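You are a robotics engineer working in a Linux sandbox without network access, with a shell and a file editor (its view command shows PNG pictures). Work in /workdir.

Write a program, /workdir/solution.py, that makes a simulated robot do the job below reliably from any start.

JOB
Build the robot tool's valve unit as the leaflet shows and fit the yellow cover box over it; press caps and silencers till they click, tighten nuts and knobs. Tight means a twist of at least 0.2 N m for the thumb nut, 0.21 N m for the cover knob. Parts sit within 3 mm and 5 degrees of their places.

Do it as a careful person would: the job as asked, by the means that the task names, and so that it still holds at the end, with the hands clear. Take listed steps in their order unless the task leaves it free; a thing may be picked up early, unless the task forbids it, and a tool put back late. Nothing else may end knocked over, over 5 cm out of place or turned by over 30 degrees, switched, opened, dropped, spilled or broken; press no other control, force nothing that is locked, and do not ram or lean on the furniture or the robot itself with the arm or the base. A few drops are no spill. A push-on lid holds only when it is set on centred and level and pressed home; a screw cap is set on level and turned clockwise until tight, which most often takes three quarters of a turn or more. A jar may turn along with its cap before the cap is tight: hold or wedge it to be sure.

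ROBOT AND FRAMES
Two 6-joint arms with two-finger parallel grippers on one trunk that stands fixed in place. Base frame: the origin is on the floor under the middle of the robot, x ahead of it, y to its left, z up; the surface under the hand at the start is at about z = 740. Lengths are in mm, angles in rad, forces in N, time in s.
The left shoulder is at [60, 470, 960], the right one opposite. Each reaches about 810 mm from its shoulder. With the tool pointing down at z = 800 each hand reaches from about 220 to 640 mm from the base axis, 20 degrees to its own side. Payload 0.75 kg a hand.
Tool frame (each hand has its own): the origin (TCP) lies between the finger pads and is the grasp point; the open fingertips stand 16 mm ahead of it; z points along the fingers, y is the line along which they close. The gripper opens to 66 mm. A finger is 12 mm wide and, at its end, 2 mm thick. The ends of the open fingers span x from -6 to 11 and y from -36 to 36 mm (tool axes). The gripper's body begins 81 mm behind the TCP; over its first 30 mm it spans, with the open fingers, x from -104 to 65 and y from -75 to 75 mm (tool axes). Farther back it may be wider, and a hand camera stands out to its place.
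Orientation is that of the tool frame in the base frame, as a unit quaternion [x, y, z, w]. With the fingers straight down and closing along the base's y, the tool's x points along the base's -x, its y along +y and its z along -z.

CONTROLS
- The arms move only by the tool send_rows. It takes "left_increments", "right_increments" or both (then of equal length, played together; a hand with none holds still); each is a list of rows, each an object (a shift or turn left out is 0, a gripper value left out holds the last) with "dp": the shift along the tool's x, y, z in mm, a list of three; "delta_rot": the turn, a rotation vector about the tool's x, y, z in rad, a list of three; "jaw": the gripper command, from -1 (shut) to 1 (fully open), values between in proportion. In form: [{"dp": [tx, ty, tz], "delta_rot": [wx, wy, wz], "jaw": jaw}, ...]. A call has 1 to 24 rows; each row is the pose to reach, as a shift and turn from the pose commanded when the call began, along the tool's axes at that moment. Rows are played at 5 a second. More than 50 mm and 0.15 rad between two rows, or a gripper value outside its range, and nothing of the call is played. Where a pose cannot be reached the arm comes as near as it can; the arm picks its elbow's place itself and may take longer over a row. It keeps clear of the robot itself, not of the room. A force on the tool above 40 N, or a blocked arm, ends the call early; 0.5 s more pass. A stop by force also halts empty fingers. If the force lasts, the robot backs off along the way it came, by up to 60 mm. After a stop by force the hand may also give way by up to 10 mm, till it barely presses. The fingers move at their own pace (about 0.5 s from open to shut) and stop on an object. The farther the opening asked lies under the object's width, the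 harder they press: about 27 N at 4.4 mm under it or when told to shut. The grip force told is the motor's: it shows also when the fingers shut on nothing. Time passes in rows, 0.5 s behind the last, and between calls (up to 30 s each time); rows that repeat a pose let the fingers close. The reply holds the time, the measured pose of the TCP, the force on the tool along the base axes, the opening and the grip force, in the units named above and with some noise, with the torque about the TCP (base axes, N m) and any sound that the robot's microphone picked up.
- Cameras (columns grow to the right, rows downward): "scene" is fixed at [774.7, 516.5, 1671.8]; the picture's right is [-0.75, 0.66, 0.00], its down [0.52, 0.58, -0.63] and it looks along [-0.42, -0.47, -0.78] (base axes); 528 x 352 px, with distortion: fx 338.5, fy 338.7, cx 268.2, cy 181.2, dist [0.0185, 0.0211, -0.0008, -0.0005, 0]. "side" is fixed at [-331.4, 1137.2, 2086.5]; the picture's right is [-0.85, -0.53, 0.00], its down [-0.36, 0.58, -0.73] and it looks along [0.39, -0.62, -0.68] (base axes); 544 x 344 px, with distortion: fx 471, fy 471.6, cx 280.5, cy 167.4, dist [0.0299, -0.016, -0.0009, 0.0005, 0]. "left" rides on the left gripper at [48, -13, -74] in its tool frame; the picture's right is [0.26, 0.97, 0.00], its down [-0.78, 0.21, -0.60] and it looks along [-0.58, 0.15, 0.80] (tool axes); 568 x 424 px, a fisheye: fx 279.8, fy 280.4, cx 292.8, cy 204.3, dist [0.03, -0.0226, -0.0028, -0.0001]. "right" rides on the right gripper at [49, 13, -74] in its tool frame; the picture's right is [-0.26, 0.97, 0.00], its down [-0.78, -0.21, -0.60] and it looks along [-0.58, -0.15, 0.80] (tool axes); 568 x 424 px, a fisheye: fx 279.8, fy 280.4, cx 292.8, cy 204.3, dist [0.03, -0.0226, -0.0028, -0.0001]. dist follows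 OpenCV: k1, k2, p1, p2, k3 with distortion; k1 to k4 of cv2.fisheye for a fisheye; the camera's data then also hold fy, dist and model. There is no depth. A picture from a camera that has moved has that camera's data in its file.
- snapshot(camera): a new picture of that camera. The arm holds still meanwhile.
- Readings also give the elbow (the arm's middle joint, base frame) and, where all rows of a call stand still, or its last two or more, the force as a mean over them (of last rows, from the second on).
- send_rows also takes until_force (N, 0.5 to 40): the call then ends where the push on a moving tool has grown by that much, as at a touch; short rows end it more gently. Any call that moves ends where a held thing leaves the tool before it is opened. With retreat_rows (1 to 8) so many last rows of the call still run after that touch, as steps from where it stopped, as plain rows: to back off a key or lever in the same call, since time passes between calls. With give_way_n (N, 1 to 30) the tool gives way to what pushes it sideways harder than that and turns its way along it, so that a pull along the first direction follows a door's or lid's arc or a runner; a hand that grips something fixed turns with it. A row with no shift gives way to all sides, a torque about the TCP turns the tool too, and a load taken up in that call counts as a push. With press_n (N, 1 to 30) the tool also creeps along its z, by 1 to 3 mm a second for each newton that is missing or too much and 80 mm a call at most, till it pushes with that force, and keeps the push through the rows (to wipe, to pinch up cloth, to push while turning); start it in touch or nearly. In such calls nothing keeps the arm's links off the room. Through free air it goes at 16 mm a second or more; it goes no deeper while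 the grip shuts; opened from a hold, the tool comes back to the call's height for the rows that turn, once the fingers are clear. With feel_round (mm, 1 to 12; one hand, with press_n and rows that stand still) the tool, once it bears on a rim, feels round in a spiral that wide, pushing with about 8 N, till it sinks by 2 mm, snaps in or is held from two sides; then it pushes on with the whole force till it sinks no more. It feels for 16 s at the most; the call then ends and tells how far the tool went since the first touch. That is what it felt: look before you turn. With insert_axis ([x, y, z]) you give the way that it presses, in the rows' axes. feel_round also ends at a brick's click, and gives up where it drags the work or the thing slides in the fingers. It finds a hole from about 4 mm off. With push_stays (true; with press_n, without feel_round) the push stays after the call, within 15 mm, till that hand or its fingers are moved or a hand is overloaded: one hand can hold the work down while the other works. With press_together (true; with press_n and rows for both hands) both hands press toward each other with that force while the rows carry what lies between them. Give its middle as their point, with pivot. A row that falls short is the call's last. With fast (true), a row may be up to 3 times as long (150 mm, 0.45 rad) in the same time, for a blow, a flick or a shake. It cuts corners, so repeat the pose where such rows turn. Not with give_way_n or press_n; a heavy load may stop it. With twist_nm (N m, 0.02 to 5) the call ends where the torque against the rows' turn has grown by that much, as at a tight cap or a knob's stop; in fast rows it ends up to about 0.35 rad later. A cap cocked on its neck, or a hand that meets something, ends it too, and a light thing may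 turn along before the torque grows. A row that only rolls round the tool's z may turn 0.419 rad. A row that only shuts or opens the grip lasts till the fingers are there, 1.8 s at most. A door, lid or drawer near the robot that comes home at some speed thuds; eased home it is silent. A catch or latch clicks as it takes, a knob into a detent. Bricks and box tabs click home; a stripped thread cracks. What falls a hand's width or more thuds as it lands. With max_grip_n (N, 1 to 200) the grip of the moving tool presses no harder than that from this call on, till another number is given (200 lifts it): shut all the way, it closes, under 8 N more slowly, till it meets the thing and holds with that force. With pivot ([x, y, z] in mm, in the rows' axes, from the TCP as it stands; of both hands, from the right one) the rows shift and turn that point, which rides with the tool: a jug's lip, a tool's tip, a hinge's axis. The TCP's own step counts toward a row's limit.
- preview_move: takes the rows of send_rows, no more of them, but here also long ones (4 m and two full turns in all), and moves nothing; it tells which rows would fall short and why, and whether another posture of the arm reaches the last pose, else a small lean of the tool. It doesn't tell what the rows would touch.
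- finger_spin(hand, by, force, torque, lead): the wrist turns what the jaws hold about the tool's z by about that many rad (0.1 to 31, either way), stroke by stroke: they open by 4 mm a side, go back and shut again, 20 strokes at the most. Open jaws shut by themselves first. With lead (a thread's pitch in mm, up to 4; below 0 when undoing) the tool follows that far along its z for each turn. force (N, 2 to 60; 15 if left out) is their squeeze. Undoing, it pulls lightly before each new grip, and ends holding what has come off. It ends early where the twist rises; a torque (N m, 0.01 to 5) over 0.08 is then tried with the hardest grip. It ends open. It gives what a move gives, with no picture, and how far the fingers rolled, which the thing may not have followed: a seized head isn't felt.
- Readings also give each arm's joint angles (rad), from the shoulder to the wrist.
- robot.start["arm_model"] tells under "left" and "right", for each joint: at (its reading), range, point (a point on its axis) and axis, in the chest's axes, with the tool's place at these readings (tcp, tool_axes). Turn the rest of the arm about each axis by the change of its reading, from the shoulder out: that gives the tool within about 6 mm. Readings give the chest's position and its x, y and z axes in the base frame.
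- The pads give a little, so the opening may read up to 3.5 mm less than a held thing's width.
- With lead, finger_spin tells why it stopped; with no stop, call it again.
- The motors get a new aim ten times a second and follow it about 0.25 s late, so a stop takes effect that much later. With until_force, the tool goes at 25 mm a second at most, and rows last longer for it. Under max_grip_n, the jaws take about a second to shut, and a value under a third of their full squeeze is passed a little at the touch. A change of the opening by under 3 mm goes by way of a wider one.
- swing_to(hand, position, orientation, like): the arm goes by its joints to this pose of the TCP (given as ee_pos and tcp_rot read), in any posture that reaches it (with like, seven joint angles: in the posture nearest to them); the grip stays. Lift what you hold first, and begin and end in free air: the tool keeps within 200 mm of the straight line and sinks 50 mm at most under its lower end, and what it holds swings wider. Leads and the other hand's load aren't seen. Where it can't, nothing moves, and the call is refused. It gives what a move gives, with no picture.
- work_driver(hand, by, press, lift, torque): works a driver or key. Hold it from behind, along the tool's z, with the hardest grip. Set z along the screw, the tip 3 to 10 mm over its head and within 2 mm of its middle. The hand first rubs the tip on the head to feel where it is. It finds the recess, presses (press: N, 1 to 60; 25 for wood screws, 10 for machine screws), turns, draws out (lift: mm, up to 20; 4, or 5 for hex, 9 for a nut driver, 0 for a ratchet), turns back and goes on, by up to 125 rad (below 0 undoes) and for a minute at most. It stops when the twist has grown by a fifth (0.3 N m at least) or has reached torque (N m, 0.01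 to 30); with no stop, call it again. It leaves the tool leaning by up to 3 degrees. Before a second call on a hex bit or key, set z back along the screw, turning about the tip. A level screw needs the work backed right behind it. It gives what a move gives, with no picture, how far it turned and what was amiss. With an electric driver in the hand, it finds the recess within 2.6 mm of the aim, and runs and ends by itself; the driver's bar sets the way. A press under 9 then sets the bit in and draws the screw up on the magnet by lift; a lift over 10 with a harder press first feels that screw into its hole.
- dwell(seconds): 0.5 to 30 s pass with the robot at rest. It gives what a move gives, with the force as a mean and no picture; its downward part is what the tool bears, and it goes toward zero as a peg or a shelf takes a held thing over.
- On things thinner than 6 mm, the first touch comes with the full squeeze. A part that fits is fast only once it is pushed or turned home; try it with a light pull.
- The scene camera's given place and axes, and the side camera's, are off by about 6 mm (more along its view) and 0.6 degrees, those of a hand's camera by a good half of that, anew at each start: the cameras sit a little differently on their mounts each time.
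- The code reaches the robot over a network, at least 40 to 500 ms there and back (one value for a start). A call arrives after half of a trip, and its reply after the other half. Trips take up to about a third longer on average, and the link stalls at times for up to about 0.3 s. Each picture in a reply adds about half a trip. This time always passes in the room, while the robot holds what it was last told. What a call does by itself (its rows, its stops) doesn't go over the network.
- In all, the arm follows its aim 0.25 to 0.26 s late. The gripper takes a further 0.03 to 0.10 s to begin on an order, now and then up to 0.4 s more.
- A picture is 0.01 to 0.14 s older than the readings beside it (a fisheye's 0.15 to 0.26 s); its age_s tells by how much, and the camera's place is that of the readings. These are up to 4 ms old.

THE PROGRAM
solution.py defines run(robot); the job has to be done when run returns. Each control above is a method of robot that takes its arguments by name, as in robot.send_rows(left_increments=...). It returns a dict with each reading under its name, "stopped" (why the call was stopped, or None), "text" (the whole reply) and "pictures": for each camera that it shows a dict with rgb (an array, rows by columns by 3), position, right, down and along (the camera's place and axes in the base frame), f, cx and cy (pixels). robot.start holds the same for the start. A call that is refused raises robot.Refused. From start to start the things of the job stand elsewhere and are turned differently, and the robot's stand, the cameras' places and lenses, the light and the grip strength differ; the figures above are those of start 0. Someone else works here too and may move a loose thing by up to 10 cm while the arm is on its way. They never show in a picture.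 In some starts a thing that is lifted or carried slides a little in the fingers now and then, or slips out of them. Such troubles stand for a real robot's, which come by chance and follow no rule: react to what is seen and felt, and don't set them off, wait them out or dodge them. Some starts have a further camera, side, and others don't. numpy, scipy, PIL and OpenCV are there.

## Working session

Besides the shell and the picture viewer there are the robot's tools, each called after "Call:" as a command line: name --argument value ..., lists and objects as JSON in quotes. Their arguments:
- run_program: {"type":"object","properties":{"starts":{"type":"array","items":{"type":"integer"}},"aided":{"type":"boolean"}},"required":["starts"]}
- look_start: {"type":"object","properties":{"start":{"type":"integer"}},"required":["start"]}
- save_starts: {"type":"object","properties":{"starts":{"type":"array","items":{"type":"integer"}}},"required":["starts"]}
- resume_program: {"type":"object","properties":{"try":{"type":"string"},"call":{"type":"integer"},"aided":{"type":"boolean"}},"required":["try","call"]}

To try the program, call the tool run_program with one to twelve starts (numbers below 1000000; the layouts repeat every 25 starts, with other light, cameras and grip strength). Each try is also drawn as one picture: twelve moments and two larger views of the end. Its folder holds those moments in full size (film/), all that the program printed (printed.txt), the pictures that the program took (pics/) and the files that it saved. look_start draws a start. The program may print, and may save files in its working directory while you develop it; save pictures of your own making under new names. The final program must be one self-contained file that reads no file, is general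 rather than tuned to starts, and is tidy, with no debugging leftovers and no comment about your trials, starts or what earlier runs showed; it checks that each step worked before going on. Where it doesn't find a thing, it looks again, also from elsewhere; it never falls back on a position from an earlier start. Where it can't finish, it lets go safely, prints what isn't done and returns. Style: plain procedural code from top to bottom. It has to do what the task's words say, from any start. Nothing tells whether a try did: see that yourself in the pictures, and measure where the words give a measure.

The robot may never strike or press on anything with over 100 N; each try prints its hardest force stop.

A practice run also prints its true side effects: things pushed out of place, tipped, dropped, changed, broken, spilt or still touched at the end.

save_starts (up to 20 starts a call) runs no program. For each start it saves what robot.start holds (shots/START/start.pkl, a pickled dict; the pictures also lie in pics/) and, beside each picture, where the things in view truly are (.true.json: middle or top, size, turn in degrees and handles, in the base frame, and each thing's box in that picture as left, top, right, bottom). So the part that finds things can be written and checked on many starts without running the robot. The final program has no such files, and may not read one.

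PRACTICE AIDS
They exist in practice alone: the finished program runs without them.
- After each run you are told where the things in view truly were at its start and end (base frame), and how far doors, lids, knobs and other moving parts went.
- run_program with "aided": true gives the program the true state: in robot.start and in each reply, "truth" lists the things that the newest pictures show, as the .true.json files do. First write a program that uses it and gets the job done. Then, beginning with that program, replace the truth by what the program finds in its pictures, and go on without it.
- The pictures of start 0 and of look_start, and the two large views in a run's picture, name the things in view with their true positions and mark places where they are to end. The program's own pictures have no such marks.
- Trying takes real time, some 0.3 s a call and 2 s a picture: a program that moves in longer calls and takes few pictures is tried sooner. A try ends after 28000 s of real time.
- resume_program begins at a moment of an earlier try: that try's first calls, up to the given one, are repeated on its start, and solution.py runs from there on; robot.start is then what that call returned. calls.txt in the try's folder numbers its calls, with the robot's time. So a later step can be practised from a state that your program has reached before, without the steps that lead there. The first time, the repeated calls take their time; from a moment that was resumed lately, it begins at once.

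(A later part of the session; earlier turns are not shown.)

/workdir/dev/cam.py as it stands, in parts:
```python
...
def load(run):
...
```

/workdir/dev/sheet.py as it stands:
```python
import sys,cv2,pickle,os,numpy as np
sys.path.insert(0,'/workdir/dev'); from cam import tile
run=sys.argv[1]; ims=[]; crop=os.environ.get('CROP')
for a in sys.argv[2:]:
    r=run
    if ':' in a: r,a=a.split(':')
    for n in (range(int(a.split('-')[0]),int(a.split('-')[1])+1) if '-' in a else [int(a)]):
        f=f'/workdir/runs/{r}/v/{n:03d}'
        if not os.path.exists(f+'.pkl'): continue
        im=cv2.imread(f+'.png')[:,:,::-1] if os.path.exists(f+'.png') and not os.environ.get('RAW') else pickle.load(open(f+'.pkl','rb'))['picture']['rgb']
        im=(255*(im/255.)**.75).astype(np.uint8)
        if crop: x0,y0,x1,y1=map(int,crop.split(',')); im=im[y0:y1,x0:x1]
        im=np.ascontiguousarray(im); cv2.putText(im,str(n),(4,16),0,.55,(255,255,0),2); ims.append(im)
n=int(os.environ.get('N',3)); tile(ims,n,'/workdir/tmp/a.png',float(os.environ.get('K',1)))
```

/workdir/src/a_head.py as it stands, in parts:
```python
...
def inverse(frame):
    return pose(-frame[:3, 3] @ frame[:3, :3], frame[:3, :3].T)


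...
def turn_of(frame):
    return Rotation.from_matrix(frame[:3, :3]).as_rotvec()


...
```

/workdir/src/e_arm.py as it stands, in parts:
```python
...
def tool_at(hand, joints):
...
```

View /workdir/start0/pics/000_scene.png

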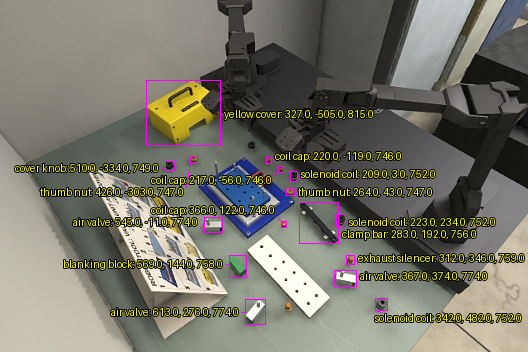

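```bash
cd /workdir && ls runs tmp; ls runs/009_start20 runs/009_start20/v | head -80; cat runs/009_start20/trace.txt | cut -c1-220 | sed -n 1,400p | tail -150
```

```text
runs:
003_start4
004_start0
005_start0
006_start13
006_start17
006_start3
006_start7
007_start1
007_start2
007_start5
007_start6
008_start0
008_start10
008_start12
008_start15
008_start18
008_start23
008_start4
008_start9
009_start0
009_start20
009_start5
010_start26
010_start27
010_start28
010_start29

tmp:
a.png
b.png
ba.pkl
c.png
close.png
d.png
fix.pkl
job0.pkl
job10.pkl
job12.pkl
job15.pkl
job18.pkl
job23.pkl
job4.pkl
job9.pkl
layouts.pkl
mosaic.png
scenes0.png
scenes1.png
scenes2.png
runs/009_start20:
calls.txt
film
film.png
pics
printed.txt
solution.py
trace.txt
v

runs/009_start20/v:
000.pkl
001.pkl
002.pkl
003.pkl
004.pkl
005.pkl
006.pkl
007.pkl
008.pkl
009.pkl
010.pkl
011.pkl
012.pkl
012.png
013.pkl
013.png
014.pkl
014.png
015.pkl
015.png
016.pkl
017.pkl
017.png
018.pkl
018.png
019.pkl
019.png
020.pkl
020.png
021.pkl
022.pkl
022.png
023.pkl
023.png
024.pkl
024.png
025.pkl
025.png
026.pkl
027.pkl
027.png
028.pkl
028.png
029.pkl
029.png
030.pkl
030.png
031.pkl
032.pkl
032.png
033.pkl
033.png
034.pkl
034.png
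035.pkl
035.png
036.pkl
037.pkl
037.png
038.pkl
038.png
039.pkl
039.png
040.pkl
041.pkl
041.png
042.pkl
  #73 t=124 l [382.   47.1 812.8] off [0. 0. 0.] 0.0 deg F [ 2. -3.  3.] w 64.2 g 0.0 {'fingers': np.float64(64.0)}  
  #74 t=126 l [384.2  47.  872.2] off [ 2.2 -0.1 -1.1] 0.5 deg F [ 2. -4. -6.] w 64.2 g 0.0   
  #75 picture 21 left
== plan valve left 3.796695135253762 True 22 tilt 8.000000000815385
  #76 t=132 l [217.2 412.7 842.9] off [ 1.6 -4.3  1.4] 1.9 deg F [ 1. -1.  4.] w 64.2 g 0.1   
  #77 picture 22 left
part valve 0.59 40 [-1.65 -1.31 -0.04]
  #78 t=134 l [212.8 415.5 827.8] off [-1.  -0.2 -1.6] 0.6 deg F [2. 0. 5.] w 38.3 g 0.1   
  #79 t=136 l [212.4 416.  779.6] off [-1.4  0.2 -0.9] 0.5 deg F [2. 0. 5.] w 38.3 g 0.2   
  #80 t=136 l [214.8 415.  779.8] off [ 0.9 -0.8 -0.7] 0.5 deg F [ 1. -0. -8.] w 38.3 g 0.0   
  #81 t=137 l [213.8 415.4 779.6] off [-0.  -0.4 -0.9] 0.4 deg F [ 6. -4. -6.] w 38.3 g 0.1   
  #82 t=138 l [214.  416.1 779.8] off [0. 0. 0.] 0.0 deg F [ 3. -1.  0.] w 21.1 g 32.8 {'fingers': 0}  
  #83 t=140 l [215.6 415.9 819.3] off [ 1.6 -0.3 -0.5] 0.5 deg F [  1.  -2. -10.] w 21.1 g 32.6   
  #84 picture 23 left
held valve 0.77 53 [-0.59  0.79  1.38 -0.06  1.   -0.38] [0.28 0.17 0.45 0.42 0.32 0.37]
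  #85 t=146 l [385.  198.7 946. ] off [-2.1  1.8 -4.4] 1.3 deg F [-7.  8. -1.] w 21.1 g 33.4   
  #86 t=150 l [377.2  18.8 839.9] off [-3.1  0.9 -7. ] 1.3 deg F [ 0. -1.  3.] w 21.1 g 32.7   
  #87 t=151 l [379.   17.8 826.1] off [-1.3 -0.1 -6.9] 0.7 deg F [ 2. -7.  9.] w 21.1 g 33.5   
  #88 t=152 l [379.2  18.7 826. ] off [-1.1  0.8 -6.9] 0.5 deg F [  8. -16.  -1.] w 21.1 g 33.0   
  #89 t=152 l [379.3  19.7 828. ] off [-1.   1.9 -5. ] 0.7 deg F [ 0. -1. -6.] w 21.1 g 32.7   
  #90 t=153 l [381.3  17.3 831.4] off [ 1.1 -0.6 -1.5] 0.1 deg F [  6. -11.  -6.] w 21.1 g 33.0   
  #91 picture 24 left
held valve 0.78 52 [-0.77 -0.06  0.8  -0.25  0.73  0.58] [0.29 0.19 0.45 0.41 0.32 0.43]
fixture 0.64 352 [ 1.9  -0.58  0.47 -0.19  0.06  0.12] [0.24 0.35 0.2  0.1  0.11 0.05]
  #92 t=155 l [383.4  16.5 835.2] off [ 0.5 -0.2  3.8] 0.4 deg F [-9. 14.  0.] w 21.1 g 33.0   
  #93 t=156 l [383.8  17.2 831.8] off [0.8 0.5 0.3] 0.3 deg F [-8. 15.  0.] w 21.1 g 33.0   
  #94 t=157 l [383.9  16.9 831.6] off [0.9 0.1 0.2] 0.3 deg F [-9. 15.  1.] w 21.1 g 33.2   
  #95 t=157 l [383.   16.8 831.1] off [ 0.  -0.  -0.3] 0.5 deg F [  6. -11.  -4.] w 21.1 g 33.0   
  #96 t=159 l [381.6  15.7 819. ] off [-1.4 -1.  -0.4] 0.5 deg F [-1.  0.  4.] w 21.1 g 33.6   
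  #97 t=161 l [381.8  15.1 818.1] off [0. 0. 0.] 0.0 deg F [-1.  0. 10.] w 21.1 g 33.0 {'press': 6}  
   left [-1.1 -1.7 -2.3]
  #98 picture 25 left
held valve 0.69 45 [ 0.03  0.   -0.05  0.11  0.33  0.16] [0.39 0.2  0.56 0.46 0.3  0.43]
fixture 0.62 324 [ 1.43 -0.47 -0.7  -0.01  0.34  0.09] [0.29 0.31 0.18 0.09 0.12 0.07]
   seen [-0.02 -0.45 -0.93 -0.32 -0.97 -0.28]
  #99 t=162 l [380.4  16.7 813. ] off [0. 0. 0.] 0.0 deg F [-7. 12.  3.] w 26.9 g 0.0 {'fingers': np.float64(27.0)}  
  #100 t=164 l [380.6  17.3 867.7] off [ 0.2  0.6 -4.1] 0.5 deg F [ 4. -5. -7.] w 27.0 g 0.0   
  #101 picture 26 left
== plan valve left 0.49989229127328055 True 54 tilt 8.000000000815385
  #102 t=171 l [460.7 326.  925.1] off [-0.7  1.  -1.7] 1.3 deg F [13. -5. -1.] w 65.9 g 0.1   
  #103 t=175 l [386.5 470.  843.4] off [-0.9 -0.3  1.2] 0.8 deg F [ 1. -0.  5.] w 65.9 g 0.0   
  #104 picture 27 left
part valve 0.65 83 [-3.    1.04 -0.17]
  #105 t=176 l [382.  471.8 829. ] off [-2.2  0.4 -1.1] 0.4 deg F [ 1. -0.  5.] w 65.9 g 0.0   
  #106 t=177 l [384.  470.6 828.7] off [-0.3 -0.7 -1.5] 0.3 deg F [-8.  0.  1.] w 65.9 g 0.1   
  #107 t=179 l [382.4 471.3 776.3] off [-1.9 -0.1 -1.9] 0.4 deg F [ 0. -1.  6.] w 65.9 g 0.0   
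  #108 t=180 l [384.6 471.5 777.4] off [ 0.4  0.2 -0.8] 0.3 deg F [ 1. -0. -7.] w 65.9 g 0.1   
  #109 t=181 l [386.8 472.2 778. ] off [0. 0. 0.] 0.0 deg F [ 6. -0. -0.] w 53.3 g 32.8 {'fingers': 0}  
  #110 t=183 l [384.4 471.5 816.1] off [-2.4 -0.8 -1.9] 0.7 deg F [  1.   0. -10.] w 53.3 g 32.7   
  #111 picture 28 left
held valve 0.74 112 [-2.75  0.69  2.3  -1.2   0.35  0.35] [0.15 0.11 0.35 0.45 0.52 0.45]
  #112 t=189 l [397.8 -19.8 906.3] off [-3.7 -0.2 -8.4] 1.5 deg F [-13.  18.  -4.] w 53.3 g 33.2   
  #113 t=191 l [379.9 -46.9 835.8] off [-4.   0.9 -9.8] 1.2 deg F [-0. -0.  3.] w 53.3 g 32.6   
  #114 t=192 l [383.9 -46.2 833. ] off [0.  1.6 1.4] 0.6 deg F [ 2. -5.  0.] w 53.3 g 33.1   
  #115 t=192 l [385.3 -47.5 830.5] off [ 1.4  0.4 -1.1] 0.3 deg F [ 6. -9.  0.] w 53.3 g 32.9   
  #116 t=193 l [383.3 -47.2 826.6] off [-0.7  0.7 -5. ] 0.5 deg F [ 11. -17.  -1.] w 53.3 g 32.8   
  #117 t=194 l [381.7 -46.6 824.8] off [-2.2  1.2 -6.9] 0.6 deg F [ 0. -1. -4.] w 53.3 g 32.7   
  #118 picture 29 left
held valve 0.65 95 [-0.26  0.26  0.55 -0.04  0.63  0.33] [0.21 0.13 0.33 0.64 0.64 0.56]
fixture 0.62 232 [ 0.21 -0.   -1.02  0.07 -0.    0.28] [0.28 0.29 0.24 0.13 0.08 0.1 ]
  #119 t=196 l [381.9 -47.4 824.3] off [-2.3 -0.1 -3.8] 0.6 deg F [ 13. -23.  -3.] w 53.3 g 33.2   
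  #120 t=196 l [382.9 -46.8 824.2] off [-1.3  0.4 -3.9] 0.3 deg F [ 15. -25.  -5.] w 53.3 g 33.3   
  #121 t=197 l [384.4 -46.  826.4] off [ 0.2  1.3 -1.7] 0.3 deg F [ 3. -7. -9.] w 53.3 g 33.0   
  #122 t=198 l [386.4 -48.  830. ] off [ 2.2 -0.7  1.9] 0.6 deg F [ 10. -14.  -6.] w 53.3 g 32.6   
  #123 t=200 l [385.3 -48.1 822.1] off [ 1.1 -0.8  6.1] 0.5 deg F [-8. 14.  2.] w 53.3 g 32.6   
  #124 t=201 l [385.9 -49.6 815.7] off [0. 0. 0.] 0.0 deg F [-0. -0.  9.] w 53.3 g 32.6 {'press': 6}  
   left [ 1.6 -2.3 -1.3]
  #125 picture 30 left
held valve 0.58 77 [-0.02 -0.02 -0.21 -0.38  2.27 -0.04] [0.22 0.14 0.31 0.59 0.73 0.57]
fixture 0.59 259 [ 0.58 -0.05 -0.87  0.09  0.02  0.26] [0.25 0.25 0.23 0.12 0.08 0.09]
   seen [ 0.57 -0.97 -0.78  1.45 -0.51  0.08]
  #126 t=203 l [385.3 -49.2 812.3] off [0. 0. 0.] 0.0 deg F [-0. -0.  4.] w 64.0 g 0.1 {'fingers': np.float64(64.0)}  
  #127 t=205 l [385.2 -48.6 872.3] off [-0.1  0.6 -2.9] 0.4 deg F [ 4. -5. -6.] w 64.0 g 0.0   
  #128 picture 31 left
== plan blanking block left 0.6869088650437587 True 54 tilt 0.00011459665254114654
  #129 t=211 l [564.5 223.8 815.6] off [-1.8  0.7  2.6] 1.1 deg F [1. 0. 4.] w 64.0 g 0.1   
  #130 picture 32 left
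part blanking block 0.52 56 [0.81 5.71 0.  ]
  #131 t=212 l [564.7 229.7 794.5] off [-2.4  1.  -6.5] 0.7 deg F [-1.  0.  4.] w 64.0 g 0.0   
  #132 t=213 l [566.7 230.5 796.6] off [-0.5  1.7 -4.4] 0.4 deg F [ 2. -0. -6.] w 64.0 g 0.0   
  #133 t=214 l [566.7 229.4 798. ] off [-0.5  0.6 -3. ] 0.4 deg F [ 6. -3. -7.] w 64.0 g 0.1   
  #134 t=214 l [566.5 228.5 800.8] off [-0.6 -0.3 -0.2] 0.1 deg F [ 22. -10.  -5.] w 64.0 g 0.0   
  #135 t=216 l [565.9 228.7 779.9] off [-1.3 -0.   1.9] 0.3 deg F [-3.  1.  4.] w 64.0 g 0.1   
  #136 t=217 l [566.1 229.  776. ] off [-1.   0.3 -2. ] 0.3 deg F [-17.   9.   3.] w 64.0 g 0.2   
  #137 t=217 l [567.1 228.5 777.9] off [-0.  -0.2 -0.1] 0.1 deg F [ 8. -4. -4.] w 64.0 g 0.0   
  #138 t=219 l [567.5 228.5 778.4] off [0. 0. 0.] 0.0 deg F [ 9. -4.  1.] w 52.9 g 33.0 {'fingers': 0}  
  #139 t=221 l [565.8 229.1 812. ] off [-1.7  0.6 -6.3] 0.9 deg F [ 4. -2. -8.] w 52.9 g 33.5   
  #140 picture 33 left
held blanking block 0.55 60 [-0.85 -0.42  1.4  -0.01 -1.65  0.01] [0.47 0.53 1.15 1.11 0.51 0.48]
  #141 t=226 l [384.2 -16.7 846.9] off [-0.6  0.9  1.6] 1.2 deg F [ 0. -1.  4.] w 52.9 g 32.6   
  #142 t=227 l [384.5 -14.8 826.4] off [-0.3  2.8 -4.9] 0.8 deg F [ 1. -2.  6.] w 52.9 g 32.7   
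  #143 t=228 l [384.1 -16.1 827.2] off [-0.7  1.6 -4.1] 0.5 deg F [ 12. -18.  -4.] w 52.9 g 33.5   
  #144 t=229 l [384.7 -17.7 831.4] off [-0.1 -0.   0.1] 0.2 deg F [ 0.  1. -5.] w 52.9 g 33.2   
  #145 picture 34 left
held blanking block 0.58 65 [-0.36  0.09  0.33 -0.16  0.99 -0.03] [0.34 0.35 0.81 1.01 0.54 0.48]
fixture 0.62 334 [ 0.47 -0.29  1.27  0.01  0.01  0.23] [0.33 0.27 0.23 0.1  0.1  0.08]
  #146 t=230 l [383.3 -16.8 827.9] off [-2.   0.5 -2.1] 0.2 deg F [ 15. -23.  -4.] w 52.9 g 32.8   
  #147 t=231 l [385.5 -17.9 834.2] off [ 0.1 -0.6  4.3] 0.3 deg F [-10.  16.   0.] w 52.9 g 33.1   
  #148 t=232 l [384.9 -15.3 826.7] off [-0.5  2.  -3.3] 0.6 deg F [-8. 14.  2.] w 52.9 g 32.9   
  #149 t=233 l [386.1 -18.1 827.5] off [ 0.7 -0.8 -2.5] 0.2 deg F [  8. -14.  -6.] w 52.9 g 33.0   
  #150 t=234 l [385.1 -17.2 818.4] off [-0.3  0.1  0.5] 0.1 deg F [-3.  4.  4.] w 52.9 g 33.0   
  #151 t=236 l [385.4 -17.8 818.7] off [0. 0. 0.] 0.0 deg F [ 4. -8.  9.] w 52.9 g 32.9 {'press': 6}  
   left [ 0.  -0.5 -0.2]
  #152 picture 35 left
held blanking block 0.56 63 [-0.09  0.05  0.18 -0.21  0.03 -0.08] [0.44 0.48 1.07 1.   0.52 0.47]
fixture 0.65 310 [ 0.13  0.11 -0.56  0.08  0.08  0.21] [0.31 0.24 0.24 0.1  0.1  0.08]
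   seen [ 0.54  0.56  1.67  0.34  0.26 -0.04]
  #153 t=238 l [385.1 -17.2 814.6] off [0. 0. 0.] 0.0 deg F [-6. 10.  2.] w 64.0 g 0.1 {'fingers': np.float64(64.0)}  
  #154 t=239 l [385.3 -16.9 848.3] off [ 0.2  0.3 -1.3] 0.2 deg F [ 3. -6. -7.] w 64.0 g 0.2   
  #155 picture 36 left
== plan clamp bar left 1.6969603682735817 True 18 tilt 0.00011459665254114654
  #156 t=246 l [240.3 271.5 810.9] off [ 0.3 -1.5  5.9] 1.2 deg F [ 2. -0.  5.] w 64.0 g 0.1   
  #157 picture 37 left
part clamp bar 0.94 92 [-0.38  2.21  0.01]
  #158 t=247 l [236.4 276.1 791.7] off [-3.2  1.  -1.3] 0.7 deg F [-1.  0.  5.] w 33.7 g 0.1   
  #159 t=248 l [240.4 274.7 792.9] off [ 0.8 -0.5 -0.1] 0.4 deg F [-1.  0. -7.] w 33.7 g 0.1   
  #160 t=249 l [238.1 276.4 769.4] off [-1.5  1.2 -0.6] 0.3 deg F [ 1. -1.  5.] w 33.7 g 0.1   
  #161 t=250 l [240.7 275.5 769.7] off [ 1.1  0.3 -0.3] 0.3 deg F [-4.  5.  4.] w 33.7 g 0.0   
  #162 t=251 l [240.9 275.  769.8] off [0. 0. 0.] 0.0 deg F [-4.  4.  1.] w 17.6 g 33.0 {'fingers': 0}  
  #163 t=253 l [240.4 275.4 807.2] off [-0.4  0.4 -2.6] 0.5 deg F [  0.  -0. -11.] w 17.6 g 32.5   
  #164 picture 38 left
held clamp bar 0.90 93 [-0.97  0.48 -0.49  0.13  0.19  0.27] [0.74 0.15 0.69 1.38 0.49 0.12]
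  #165 t=259 l [351.   83.1 939.3] off [ 0.3  2.7 -1.9] 0.5 deg F [-8. 12. -4.] w 17.6 g 32.8   
  #166 t=262 l [369.7 -13.4 864.4] off [ 0.7 -0.8 -2.7] 0.6 deg F [0. 0. 2.] w 17.6 g 32.6   
  #167 t=263 l [369.4 -12.9 852.4] off [ 0.4 -0.2 -0.7] 0.3 deg F [  6. -13.  -1.] w 17.6 g 33.2   
  #168 t=264 l [367.2 -12.9 850.2] off [-1.7 -0.3 -2.9] 0.3 deg F [  8. -15.  -2.] w 17.6 g 33.2   
  #169 t=265 l [369.6 -11.9 852.1] off [ 0.6  0.7 -1. ] 0.5 deg F [-2.  6. -6.] w 17.6 g 33.3   
  #170 t=266 l [368.9 -10.9 849.5] off [-0.1  1.7 -3.5] 0.4 deg F [ 4. -6. -5.] w 17.5 g 33.3   
  #171 picture 39 left
held clamp bar 0.90 100 [-0.8   0.13  0.65  0.11  0.18 -0.02] [1.58 0.13 0.62 1.41 0.58 0.13]
fixture 0.75 239 [ 2.56 -0.75 -0.83  0.33  0.82  0.54] [0.57 0.5  0.23 0.16 0.16 0.12]
  #172 t=268 l [369.2 -13.  849.6] off [-0.7  0.9 -0.8] 0.1 deg F [-12.  18.   0.] w 17.5 g 33.5   
  #173 t=268 l [370.2 -14.2 849.6] off [ 0.3 -0.3 -0.7] 0.3 deg F [-11.  20.  -1.] w 17.5 g 33.6   
  #174 t=269 l [370.5 -14.  849.5] off [ 0.6 -0.2 -0.9] 0.0 deg F [ 14. -23.  -1.] w 17.5 g 33.1   
  #175 t=270 l [370.4 -14.  849.6] off [ 0.5 -0.2 -0.8] 0.1 deg F [ 12. -21.  -2.] w 17.5 g 32.7   
  #176 t=272 l [371.9 -16.5 848. ] off [ 2.  -2.7 17.8] 1.3 deg F [ 1. -3. 19.] w 17.5 g 33.4   
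  #177 t=274 l [370.9 -15.7 848.2] off [0. 0. 0.] 0.0 deg F [-9. 15.  8.] w 17.6 g 33.0 {'press': 6}  
   left [ 1.  -1.9 17.1]
  #178 picture 40 left
  #179 t=291 l [370.7 -13.3 846.8] off [0. 0. 0.] 0.0 deg F [-10.  16.   6.] w 17.6 g 32.8 {'feel_round': 4, 'press': 8}  the left tool went since the first touch: [-0.2, 2.4, -1.4]
   left [ 0.8  0.5 15.6]
  #180 picture 41 left
held clamp bar 0.90 103 [-0.9   0.12 -2.24 -0.29 -0.83 -0.12] [1.03 0.14 0.65 1.41 0.51 0.12]
fixture 0.73 226 [ 2.95 -1.3  -0.4   0.1   0.77  0.2 ] [0.55 0.5  0.24 0.16 0.16 0.14]
   seen [-0.68 -3.56 18.19 -0.19 -0.33  0.02]
  #181 t=293 l [372.   -8.8 837.9] off [0. 0. 0.] 0.0 deg F [-8. 13.  0.] w 28.5 g 0.0 {'fingers': np.float64(28.0)}  
  #182 t=294 l [373.9  -8.9 875.1] off [ 1.9 -0.2  2.2] 0.8 deg F [  8. -11.  -5.] w 28.5 g 0.0   
  #183 picture 42 left
  #184 t=300 l [ 289.9  501.8 1005.7] off [-0.1  1.8 -4.3] 1.9 deg F [7. 1. 3.] w 28.5 g 0.0   
  #185 t=301 r [ 292.6 -500.8 1011.7] off [ 2.6 -0.8  1.7] 0.4 deg F [-2. -1. -6.] w 66.2 g 0.1   
```

```bash
cd /workdir && cat dev/t29.py dev/t30.py dev/t31.py; ls runs/010_start2*/; cat > dev/t32.py <<'E'
exec(open('/workdir/dev/vis.py').read())
def jac(hand,q):
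    T=tool_at(hand,np.vstack([q,q+np.eye(6)*1e-5])); J=np.zeros((6,6))
    for i in range(6):
        J[:3,i]=(T[i+1][:3,3]-T[0][:3,3])/1e-5/1000; J[3:,i]=turn_of(T[i+1]@inverse(T[0]))/1e-5
    return J
for f in sorted(glob.glob('runs/010_start*/log.pkl')):
    L=pickle.load(open(f,'rb'))[2:]; tau=[];d=[];q=[]
    for l in L:
        h=l['hand']; r=l['reply']; w=np.r_[r[h+'_contact_force'],r[h+'_wrist_torque']]
        tau.append(jac(h,l['joints']).T@w); d.append(l['command']-l['joints']); q.append(l['joints'])
    tau=np.array(tau); d=np.array(d); q=np.array(q)
    print(f,len(L))
    for i in range(6):
        A=np.c_[tau[:,i],np.ones(len(L))]
        if i in(1,2): A=np.c_[A,np.sin(q[:,1]+.2),np.sin(q[:,1]+q[:,2])]
        c=np.linalg.lstsq(A,d[:,i],rcond=None)[0]
        print(i,'K %.1f'%(-1/c[0]),c[1:]*1000,'res mrad %.2f'%(1000*np.std(d[:,i]-A@c)),'sd d %.2f'%(1000*d[:,i].std()),'sd tau %.2f'%tau[:,i].std(), 'pct',np.percentile(tau[:,i],[5,25,50,75,95]))
E
python dev/t32.py
```

```text
exec(open('/workdir/dev/vis.py').read())
L=[l for f in sorted(glob.glob(f'runs/{sys.argv[1]}_start*/log.pkl')) for l in pickle.load(open(f,'rb'))]
for k in range(5):
    E=[];Q=[]
    for l in L:
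        if l.get('stage')==k:
            d=tool_at(l['hand'],l['joints'])[:3,3]-tool_at(l['hand'],l['goal'])[:3,3]; a=l['goal'][0]
            E.append(about(2,-a)@d); Q.append((l['joints']-l['goal'])*1e3)
    E=np.array(E); print(k,'mean',E.mean(0),'sd',E.std(0),'lat90 %.2f'%np.percentile(np.hypot(E[:,0],E[:,1]),90),'q',np.sqrt((np.array(Q)**2).mean(0)))
for l in L[8:44]: print(l.get('stage','-'),'d',((l['goal']-l['start'])*1e3).round(),'err',((l['joints']-l['goal'])*1e3).round(1),'sag',(l['sag']*1e3).round(),l['rub'].round(1))
print(L[9]['reply']['left_tcp_rot'],L[9]['reply']['left_ee_pos'])
exec(open('/workdir/dev/vis.py').read())
L=pickle.load(open('runs/010_start28/log.pkl','rb'))
for l in L[3:28]:
    h=l['hand']; r=l['reply']; J=np.array(r[h+'_joint angles'])[[0,1,3,4,5,6]]*([-1,1,1,1,1,-1] if h=='left' else 1)
    print(l.get('stage','-'),l['rows'],l['joints'].round(1),'J-ik',((J-l['joints'])*1e3).round(),'cmd-J',((l['command']-J)*1e3).round(),r[h+'_tcp_rot'],r[h+'_contact_force'],extra(r))
print(L[5]['reply']['text'])
exec(open('dev/t13.py').read().split("if __name__")[0])
np.set_printoptions(precision=1,suppress=True,linewidth=220)
for h in('left','right'):
    c,r,L=get(6,h); J=np.array([l[2][h+'_joint angles'] for l in L])[:,[0,1,3,4,5,6]]*1e3*([-1,1,1,-1,1,-1] if h=='left' else 1)
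    e=c-J
    print(h,'reading noise J-ik',(J-r).std(0))
    for a,b in((12,30),(45,60),(68,90),(100,120)):
        x=e[a:b]-e[a:b].mean(0); print(a,'sd',x.std(0),'ac1',((x[1:]*x[:-1]).mean(0)/x.var(0)).round(1))
    print(np.diff(J[66:90],axis=0).T)
    X=np.vstack([e[a:b]-e[a:b].mean(0) for a,b in((12,30),(45,60),(68,90),(100,120))]); print(np.corrcoef(X.T))
runs/010_start26/:
calls.txt
film
film.png
pics
printed.txt
solution.py
trace.txt

runs/010_start27/:
calls.txt
film
film.png
log.pkl
pics
printed.txt
solution.py
trace.txt

runs/010_start28/:
calls.txt
film
film.png
log.pkl
pics
printed.txt
solution.py
trace.txt

runs/010_start29/:
calls.txt
film
film.png
log.pkl
pics
printed.txt
solution.py
trace.txt
runs/010_start27/log.pkl 86
0 K -1879482.5 [0.23] res mrad 2.39 sd d 2.39 sd tau 0.73 pct [-0.63 -0.24 -0.08  0.28  0.77]
1 K 343.4 [ -8.78 -79.36  62.89] res mrad 11.57 sd d 14.61 sd tau 1.11 pct [-2.56 -2.28 -2.09 -1.55  0.62]
2 K 533.4 [ 42.29  39.44 -69.09] res mrad 7.48 sd d 9.36 sd tau 2.18 pct [-5.66 -2.29 -1.98 -1.75  2.59]
3 K 236.3 [-6.64] res mrad 4.70 sd d 4.76 sd tau 0.18 pct [-0.34 -0.12  0.02  0.12  0.24]
4 K -905.5 [-3.43] res mrad 5.92 sd d 6.33 sd tau 2.01 pct [-5.37 -0.7  -0.35 -0.21  1.86]
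5 K -72.5 [3.63] res mrad 4.28 sd d 4.32 sd tau 0.04 pct [-0.04 -0.02  0.    0.03  0.08]
runs/010_start28/log.pkl 81
0 K 1493.5 [0.31] res mrad 2.41 sd d 2.49 sd tau 0.97 pct [-1.12 -0.35 -0.    0.42  1.17]
1 K 446.7 [ 58.22 -70.83 -13.62] res mrad 11.45 sd d 13.81 sd tau 1.16 pct [-3.07 -2.51 -2.26 -1.45  0.56]
2 K 871.6 [-7.43 28.54 -3.03] res mrad 5.52 sd d 6.78 sd tau 2.38 pct [-6.11 -2.5  -2.06 -1.77  3.27]
3 K 262.2 [-0.05] res mrad 4.26 sd d 4.33 sd tau 0.20 pct [-0.31 -0.1   0.03  0.15  0.34]
4 K -2382.3 [-9.73] res mrad 4.56 sd d 4.66 sd tau 2.24 pct [-5.59 -0.85 -0.5  -0.25  2.5 ]
5 K 69.8 [-0.8] res mrad 5.09 sd d 5.12 sd tau 0.04 pct [-0.06 -0.03 -0.01  0.03  0.08]
runs/010_start29/log.pkl 80
0 K 302.3 [0.82] res mrad 2.36 sd d 2.63 sd tau 0.35 pct [-0.51 -0.18 -0.02  0.19  0.6 ]
1 K 263.2 [-75.27 -82.33 129.94] res mrad 10.42 sd d 13.86 sd tau 0.83 pct [-2.45 -2.2  -2.03 -1.73  0.27]
2 K 653.4 [ 52.78  36.11 -75.5 ] res mrad 5.07 sd d 6.78 sd tau 1.81 pct [-5.84 -1.94 -1.63 -1.35  0.22]
3 K 488.8 [-2.94] res mrad 5.30 sd d 5.31 sd tau 0.15 pct [-0.23 -0.08  0.01  0.11  0.24]
4 K -957.8 [-5.52] res mrad 5.49 sd d 5.81 sd tau 1.81 pct [-5.35 -0.42 -0.25 -0.07  0.73]
5 K 31.0 [0.01] res mrad 4.64 sd d 4.92 sd tau 0.05 pct [-0.09 -0.05 -0.01  0.02  0.07]
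```

```bash
cd /workdir && RAW=1 CROP=130,60,430,330 N=4 K=1.3 python dev/sheet.py 009_start20 17 18 19 22 23 28 29 32 33 34 13 14
```

```text
(no output)
```

View /workdir/tmp/a.png

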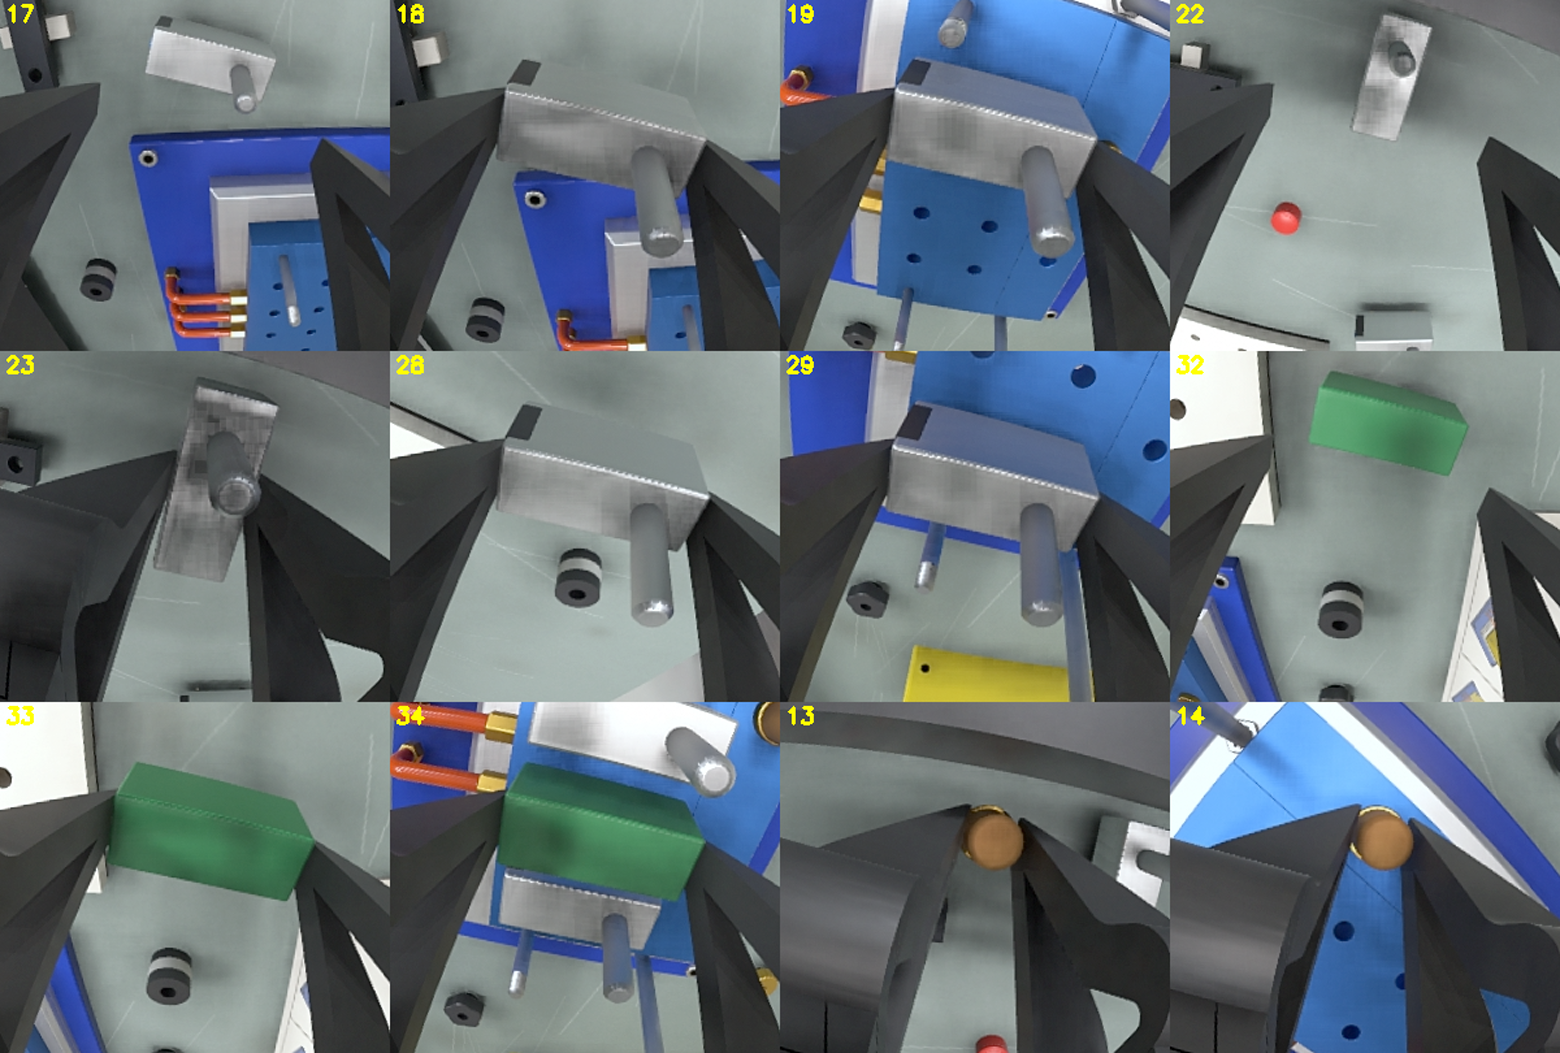

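```bash
cd /workdir && cat dev/t20.py | head -70; cat dev/cam.py | head -60; python - <<'E'
import json,glob
t=json.load(open('/workdir/shots/0/pics/000_scene.true.json')) if glob.glob('/workdir/shots/0/pics/000_scene.true.json') else None
print(glob.glob('/workdir/shots/0/*'),glob.glob('/workdir/shots/0/pics/*'))
print(json.dumps(t)[:2500])
E
```

```text
exec(open('/workdir/dev/t19.py').read().split("if __name__")[0])
def valve(p,a=None):
    return [box((-p['L'],p['L']),(-p['W'],p['W']),(p['z0'],p['z1']),METAL),
      box((-p['L']-.1,p['px']),(-p['W']-.1,p['W']+.1),(p['p0'],p['p1']),BLACK),
      lathe([(p['sr'],p['z1']),(p['sr'],p['z2']-2),(p['sr']-1.2,p['z2'])],METAL,(p['sx'],0,0),sides=12),
      hole(p['br'],(-p['L']-.3,0,p['bz']),BLUE,Y*np.pi/2)]+[lathe([(2,0),(p['pr'],1.5),(p['pr'],p['z0'])],BRASS,(x,0,0),sides=10) for x in(-16,16)]
def block(p,a=None): return [box((-p['L'],p['L']),(-p['W'],p['W']),(p['z0'],p['z1']),GREEN)]+[lathe([(2,0),(3,1.5),(3,p['z0'])],BRASS,(x,0,0),sides=10) for x in(-16,16)]
def sil(p,a=None): return [lathe([(p['r0']-1.3,0),(p['r0'],2),(p['r0'],p['z0'])],BRASS,sides=12),lathe([(p['r1'],p['z0']),(p['r1'],p['z1'])],BRASS),lathe([(p['r2'],p['z1']),(p['r3'],p['z2']-1),(p['r3']-1,p['z2'])],ORANGE)]
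def coil(p,a=None): return [lathe([(p['r'],0),(p['r'],p['h'])],BLACK,sides=24),lathe([(p['r']+.1,p['z0']),(p['r']+.1,p['z1'])],MIRROR,sides=24),hole(p['b'],(0,0,p['h']))]
def cap(p,a=None): return [lathe([(p['r'],0),(p['r'],p['h']-1.5),(p['r2'],p['h'])],RED)]
def nut(p,a=None): return [lathe([(p['r'],p['z0']),(p['r'],p['h']-.8),(p['r']-.8,p['h'])],BRASS,sides=24),lathe([(6,0),(6,p['z0'])],BRASS,edged=False),hole(p['b'],(0,0,p['h']))]
def knob(p,a=None):
    pts=[(r*np.cos(k*72*DEG+d*DEG),r*np.sin(k*72*DEG+d*DEG),z) for k in range(5) for d,r in((-17,p['r2']),(-6,p['r']),(6,p['r']),(17,p['r2'])) for z in(p['z0'],p['h'])]
    return [solid(pts,BLACK),lathe([(7,0),(7,p['z0'])],BLACK,edged=False),hole(p['b'],(0,0,p['h']))]
def bar(p,a=None):
    m=[box((-p['W'],p['W']),(-p['L'],p['L']),(12,p['h']),BLACK)]+[hole(p['b'],(0,s*76,p['h'])) for s in(1,-1)]
    return m+[box((-p['rx'],p['rx']),(s*p['y0'],s*p['y1']),(0,p['rz']),WHITE) for s in(1,-1)]+[box((-p['mx'],p['mx']),(-p['y0'],p['y0']),(0,p['mz']),WHITE)]
def cover(p,a=None):
    m=[box((-p['X'],p['X']),(-p['Y'],p['Y']),(0,p['h']),YELLOW),box((-p['X']-.05,-p['X']+.05),(-p['cy'],p['cy']),(0,p['cz']),OTHER,mark=True),
       box((p['l0'],p['l1']),(-p['ly'],p['ly']),(p['h']-.02,p['h']+.02),BLACK,mark=True),lathe([(p['hr'],-p['hy']+8),(p['hr'],p['hy']-8)],BLACK,(p['hx'],0,p['hz']),X*np.pi/2,sides=10)]
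    return m+[hole(p['b'],(p['bx'],s*p['by'],p['h'])) for s in(1,-1)]+[lathe([(p['hr'],p['h']),(p['hr'],p['hz']-8)],BLACK,(p['hx'],s*p['hy'],0),sides=10) for s in(1,-1)]
SPEC={'air valve':(valve,dict(L=27,W=11,z0=8,z1=36,px=-22,p0=14,p1=34,sr=4,sx=15,z2=68,br=4,bz=24,pr=3),270,(90,-90)),
 'blanking block':(block,dict(L=27,W=11,z0=8,z1=36),300,(90,)),
 'exhaust silencer':(sil,dict(r0=3.6,z0=10,r1=9,z1=14,r2=7.8,r3=6.8,z2=37),380,(0,)),
 'solenoid coil':(coil,dict(r=13,h=24,z0=7,z1=17,b=4.7),270,(0,)),'coil cap':(cap,dict(r=9,r2=7,h=12),270,(0,)),
 'thumb nut':(nut,dict(r=13,z0=4,h=15,b=3.2),290,(0,)),'cover knob':(knob,dict(r=15.2,r2=14,z0=4,h=18,b=4),350,(0,18,36,54)),
 'clamp bar':(bar,dict(W=9,L=86,h=20,b=3.5,rx=19,y0=45,y1=56,rz=14,mx=8,mz=3),330,(90,)),
 'yellow cover':(cover,dict(X=75,Y=115,h=112,cy=40,cz=42,l0=-62,l1=-42,ly=42,hr=5,hy=50,hx=0,hz=145,b=5,bx=27,by=95),480,(90,-90))}
FIX={'air valve':['z2'],'blanking block':['z1'],'exhaust silencer':['z2'],'solenoid coil':['h'],'coil cap':['h'],'thumb nut':['h'],'cover knob':['h'],'clamp bar':['h']}
ims=[]; OUT={}
for name in sys.argv[1:]:
    name=[k for k in SPEC if name in k][0]; make,par,maxd,yaws=SPEC[name]; obs=[]; m=make(par)
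    for v,t in near(name,maxd)[:26]:
        if v['pose'][0,3]<150: continue
        best=None
        for y in yaws:
            F=pose((*t['centre'][:2],740),Z*(t['yaw']+y)*DEG); pr=leeway(F,(5,5,.7),np.array([.3,.3,2 if len(yaws)<3 else 10])*DEG)
            r=fit_roughly(v,m,F,[v['fing'],(FIXTURE,v['F'])],(0,0,12),pr,15)
            if best is None or r['share']>best[0]['share']: best=(r,F,pr,y)
        obs.append(dict(view=v,frame=best[0]['pose'],expected=best[1],prior=best[2],around=[v['fing'],(FIXTURE,v['F'])],y=best[3]))
    print(name,len(obs),[o['y'] for o in obs] if len(yaws)>1 else '')
    par=fitdims(make,par,obs,free=[k for k in par if k not in FIX.get(name,())],iters=6,verbose=False); m=make(par)
    e=np.array([o['frame'][:3,3]-o['expected'][:3,3] for o in obs]); print('  share',np.mean([o['r']['share'] for o in obs]).round(2),'off',e.mean(0),e.std(0))
    for o in sorted(obs,key=lambda o:length(o['frame'][:3,3]-o['view']['pose'][:3,3]))[:3]:
        r=45 if 'bar' not in name and 'yellow' not in name else 130; k=4 if r==45 else 2
        u=(project(o['view'],carry(o['frame'],(0,0,18 if 'yellow' not in name else 90)))*k).astype(int)+600
        ims.append(cv2.resize(cv2.copyMakeBorder(draw(o['view'],m,o['frame'],o['around'],k=k),600,600,600,600,0)[u[1]-r*k:u[1]+r*k,u[0]-r*k:u[0]+r*k],(320,320) if r==45 else (520,520)))
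tile(ims,6 if r==45 else 3,'tmp/a.png')
import numpy as np, cv2
def camR(c): 
    R=np.array([c['right'],c['down'],c['along']]).T
    u,_,v=np.linalg.svd(R); return u@v
def proj_local(c,X):
    X=np.asarray(X,float); k=c['dist']
    if c['model']=='fisheye':
        r=np.hypot(X[...,0],X[...,1])+1e-12; t=np.arctan2(r,X[...,2]); t2=t*t
        s=t*(1+t2*(k[0]+t2*(k[1]+t2*(k[2]+t2*k[3]))))/r
        x,y=X[...,0]*s,X[...,1]*s
    else:
        a,b=X[...,0]/X[...,2],X[...,1]/X[...,2]; r2=a*a+b*b; g=1+r2*(k[0]+r2*(k[1]+r2*k[4]))
        x=a*g+2*k[2]*a*b+k[3]*(r2+2*a*a); y=b*g+k[2]*(r2+2*b*b)+2*k[3]*a*b
    return np.stack([x*c['f']+c['cx'],y*c['fy']+c['cy']],-1)
def proj(c,P,R=None,t=None):
    R=camR(c) if R is None else R; t=c['position'] if t is None else t
    return proj_local(c,(np.asarray(P,float)-t)@R)
def rays_local(c,uv):
    uv=np.asarray(uv,float); k=c['dist']
    x=(uv[...,0]-c['cx'])/c['f']; y=(uv[...,1]-c['cy'])/c['fy']
    if c['model']=='fisheye':
        td=np.hypot(x,y)+1e-12; t=td.copy()
        for _ in range(12):
            t2=t*t; t=td/(1+t2*(k[0]+t2*(k[1]+t2*(k[2]+t2*k[3]))))
        s=np.sin(t)/td
        return np.stack([x*s,y*s,np.cos(t)],-1)
    a,b=x.copy(),y.copy()
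    for _ in range(8):
        r2=a*a+b*b; g=1+r2*(k[0]+r2*(k[1]+r2*k[4]))
        a,b=(x-2*k[2]*a*b-k[3]*(r2+2*a*a))/g,(y-k[2]*(r2+2*b*b)-2*k[3]*a*b)/g
    v=np.stack([a,b,np.ones_like(a)],-1); return v/np.linalg.norm(v,axis=-1,keepdims=True)
def onplane(c,uv,z,R=None,t=None):
    R=camR(c) if R is None else R; t=c['position'] if t is None else t
    d=rays_local(c,uv)@R.T
    return t+d*((z-t[2])/d[...,2])[...,None]
def ortho(c,z=740,x=(150,850),y=(-650,700),res=1.,R=None,t=None):
    X,Y=np.meshgrid(np.arange(x[1],x[0],-res),np.arange(y[1],y[0],-res),indexing='ij')
    uv=proj(c,np.stack([X,Y,np.full_like(X,z)],-1),R,t).astype(np.float32)
    return cv2.remap(c['rgb'],uv[...,0],uv[...,1],cv2.INTER_CUBIC)
def tile(ims,n,path,scale=1):
    h=max(i.shape[0] for i in ims); w=max(i.shape[1] for i in ims)
    ims=[cv2.copyMakeBorder(np.ascontiguousarray(i),0,h-i.shape[0],0,w-i.shape[1],cv2.BORDER_CONSTANT) for i in ims]
    while len(ims)%n: ims.append(np.zeros_like(ims[0]))
    im=np.vstack([np.hstack(ims[i:i+n]) for i in range(0,len(ims),n)])
    if scale!=1: im=cv2.resize(im,None,fx=scale,fy=scale,interpolation=cv2.INTER_CUBIC if scale>1 else cv2.INTER_AREA)
    cv2.imwrite(path,im[:,:,::-1] if im.ndim==3 else im)
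def load(run):
    import pickle,glob
    L=pickle.load(open(glob.glob(f'/workdir/runs/{run}/log.pkl')[0],'rb'))
    out=[]
    for l in L:
        if l[0]=='snap':
            c=l[2]['pictures'][l[1]]; c['hand']=l[1]; c['read']=l[3]; c['tag']=l[4]; c['truth']=l[2].get('truth'); out.append(c)
    return out
['/workdir/shots/0/start.pkl', '/workdir/shots/0/pics'] ['/workdir/shots/0/pics/000_scene.png', '/workdir/shots/0/pics/000_left.json', '/workdir/shots/0/pics/000_left.png', '/workdir/shots/0/pics/000_side.true.json', '/workdir/shots/0/pics/000_scene.json', '/workdir/shots/0/pics/000_scene.true.json', '/workdir/shots/0/pics/000_right.true.json', '/workdir/shots/0/pics/000_right.png', '/workdir/shots/0/pics/000_left.true.json', '/workdir/shots/0/pics/000_side.json', '/workdir/shots/0/pics/000_right.json', '/workdir/shots/0/pics/000_side.png']
{"time_s": 0.0, "things": [{"name": "air valve", "centre": [545.0, -11.0, 774.0], "size": [22.0, 54.0, 68.0], "yaw": -130.0, "tilt": 0, "foot_top_z": [740.0, 808.0], "box": [204, 217, 222, 232]}, {"name": "solenoid coil", "centre": [209.0, 3.0, 752.0], "size": [26.0, 26.0, 24.0], "yaw": 105.0, "tilt": 0, "foot_top_z": [740.0, 764.0], "box": [290, 171, 297, 181]}, {"name": "air valve", "centre": [367.0, 374.0, 774.0], "size": [22.0, 54.0, 68.0], "yaw": -144.0, "tilt": 0, "foot_top_z": [740.0, 808.0], "box": [334, 270, 356, 286]}, {"name": "solenoid coil", "centre": [223.0, 234.0, 752.0], "size": [26.0, 26.0, 24.0], "yaw": -164.0, "tilt": 0, "foot_top_z": [740.0, 764.0], "box": [336, 214, 345, 226]}, {"name": "air valve", "centre": [613.0, 276.0, 774.0], "size": [22.0, 54.0, 68.0], "yaw": 99.0, "tilt": 0, "foot_top_z": [740.0, 808.0], "box": [245, 299, 265, 324]}, {"name": "solenoid coil", "centre": [342.0, 482.0, 752.0], "size": [26.0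, 26.0, 24.0], "yaw": -179.0, "tilt": 0, "foot_top_z": [740.0, 764.0], "box": [375, 298, 387, 310]}, {"name": "blanking block", "centre": [569.0, 144.0, 758.0], "size": [22.0, 54.0, 36.0], "yaw": 178.0, "tilt": 0, "foot_top_z": [740.0, 776.0], "box": [229, 255, 246, 277]}, {"name": "clamp bar", "centre": [283.0, 192.0, 756.0], "size": [172.0, 18.0, 8.0], "yaw": -97.0, "tilt": 0, "foot_top_z": [752.0, 760.0], "box": [299, 202, 338, 243]}, {"name": "yellow cover", "centre": [327.0, -505.0, 815.0], "size": [230.0, 150.0, 150.0], "yaw": -174.0, "tilt": 0, "foot_top_z": [740.0, 890.0], "handles": [[327.0, -505.0, 882.0]], "box": [146, 80, 220, 145]}, {"name": "coil cap", "centre": [366.0, 122.0, 746.0], "size": [18.0, 18.0, 12.0], "yaw": 164.0, "tilt": 0, "foot_top_z": [740.0, 752.0], "box": [281, 221, 286, 227]}, {"name": "coil cap", "centre": [220.0, -119.0, 746.0], "size": [18.0, 18.0, 12.0], "yaw": -138.0, "tilt": 0, "foot_top_z": [740.0, 752.0], "box": [266, 157, 271, 163]}, {"name": "coil cap", "centre": [217.0, -56.0, 746.0], "size": [18.0, 18.0, 12.0], "yaw": -119.0, "tilt": 0, "foot_top_z": [740.0, 752.0], "box": [278, 166, 283, 172]}, {"name": "thumb nut", "centre": [264.0, 43.0, 747.0], "size": [26.0, 26.0, 15.0], "yaw": 176.0, "tilt": 0, "foot_top_z": [740.0, 755.0], "box": [286, 188, 294, 195]}, {"name": "exhaust silencer", "centre": [312.0, 346.0, 759.0], "size": [18.0, 18.0, 37.0], "yaw": 125.0, "tilt": 0, "foot_top_z": [740.0, 777.0], "box": [346, 255, 354, 264]}, {"name": "cover knob", "centre": [510.0, -334.0, 749.
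```

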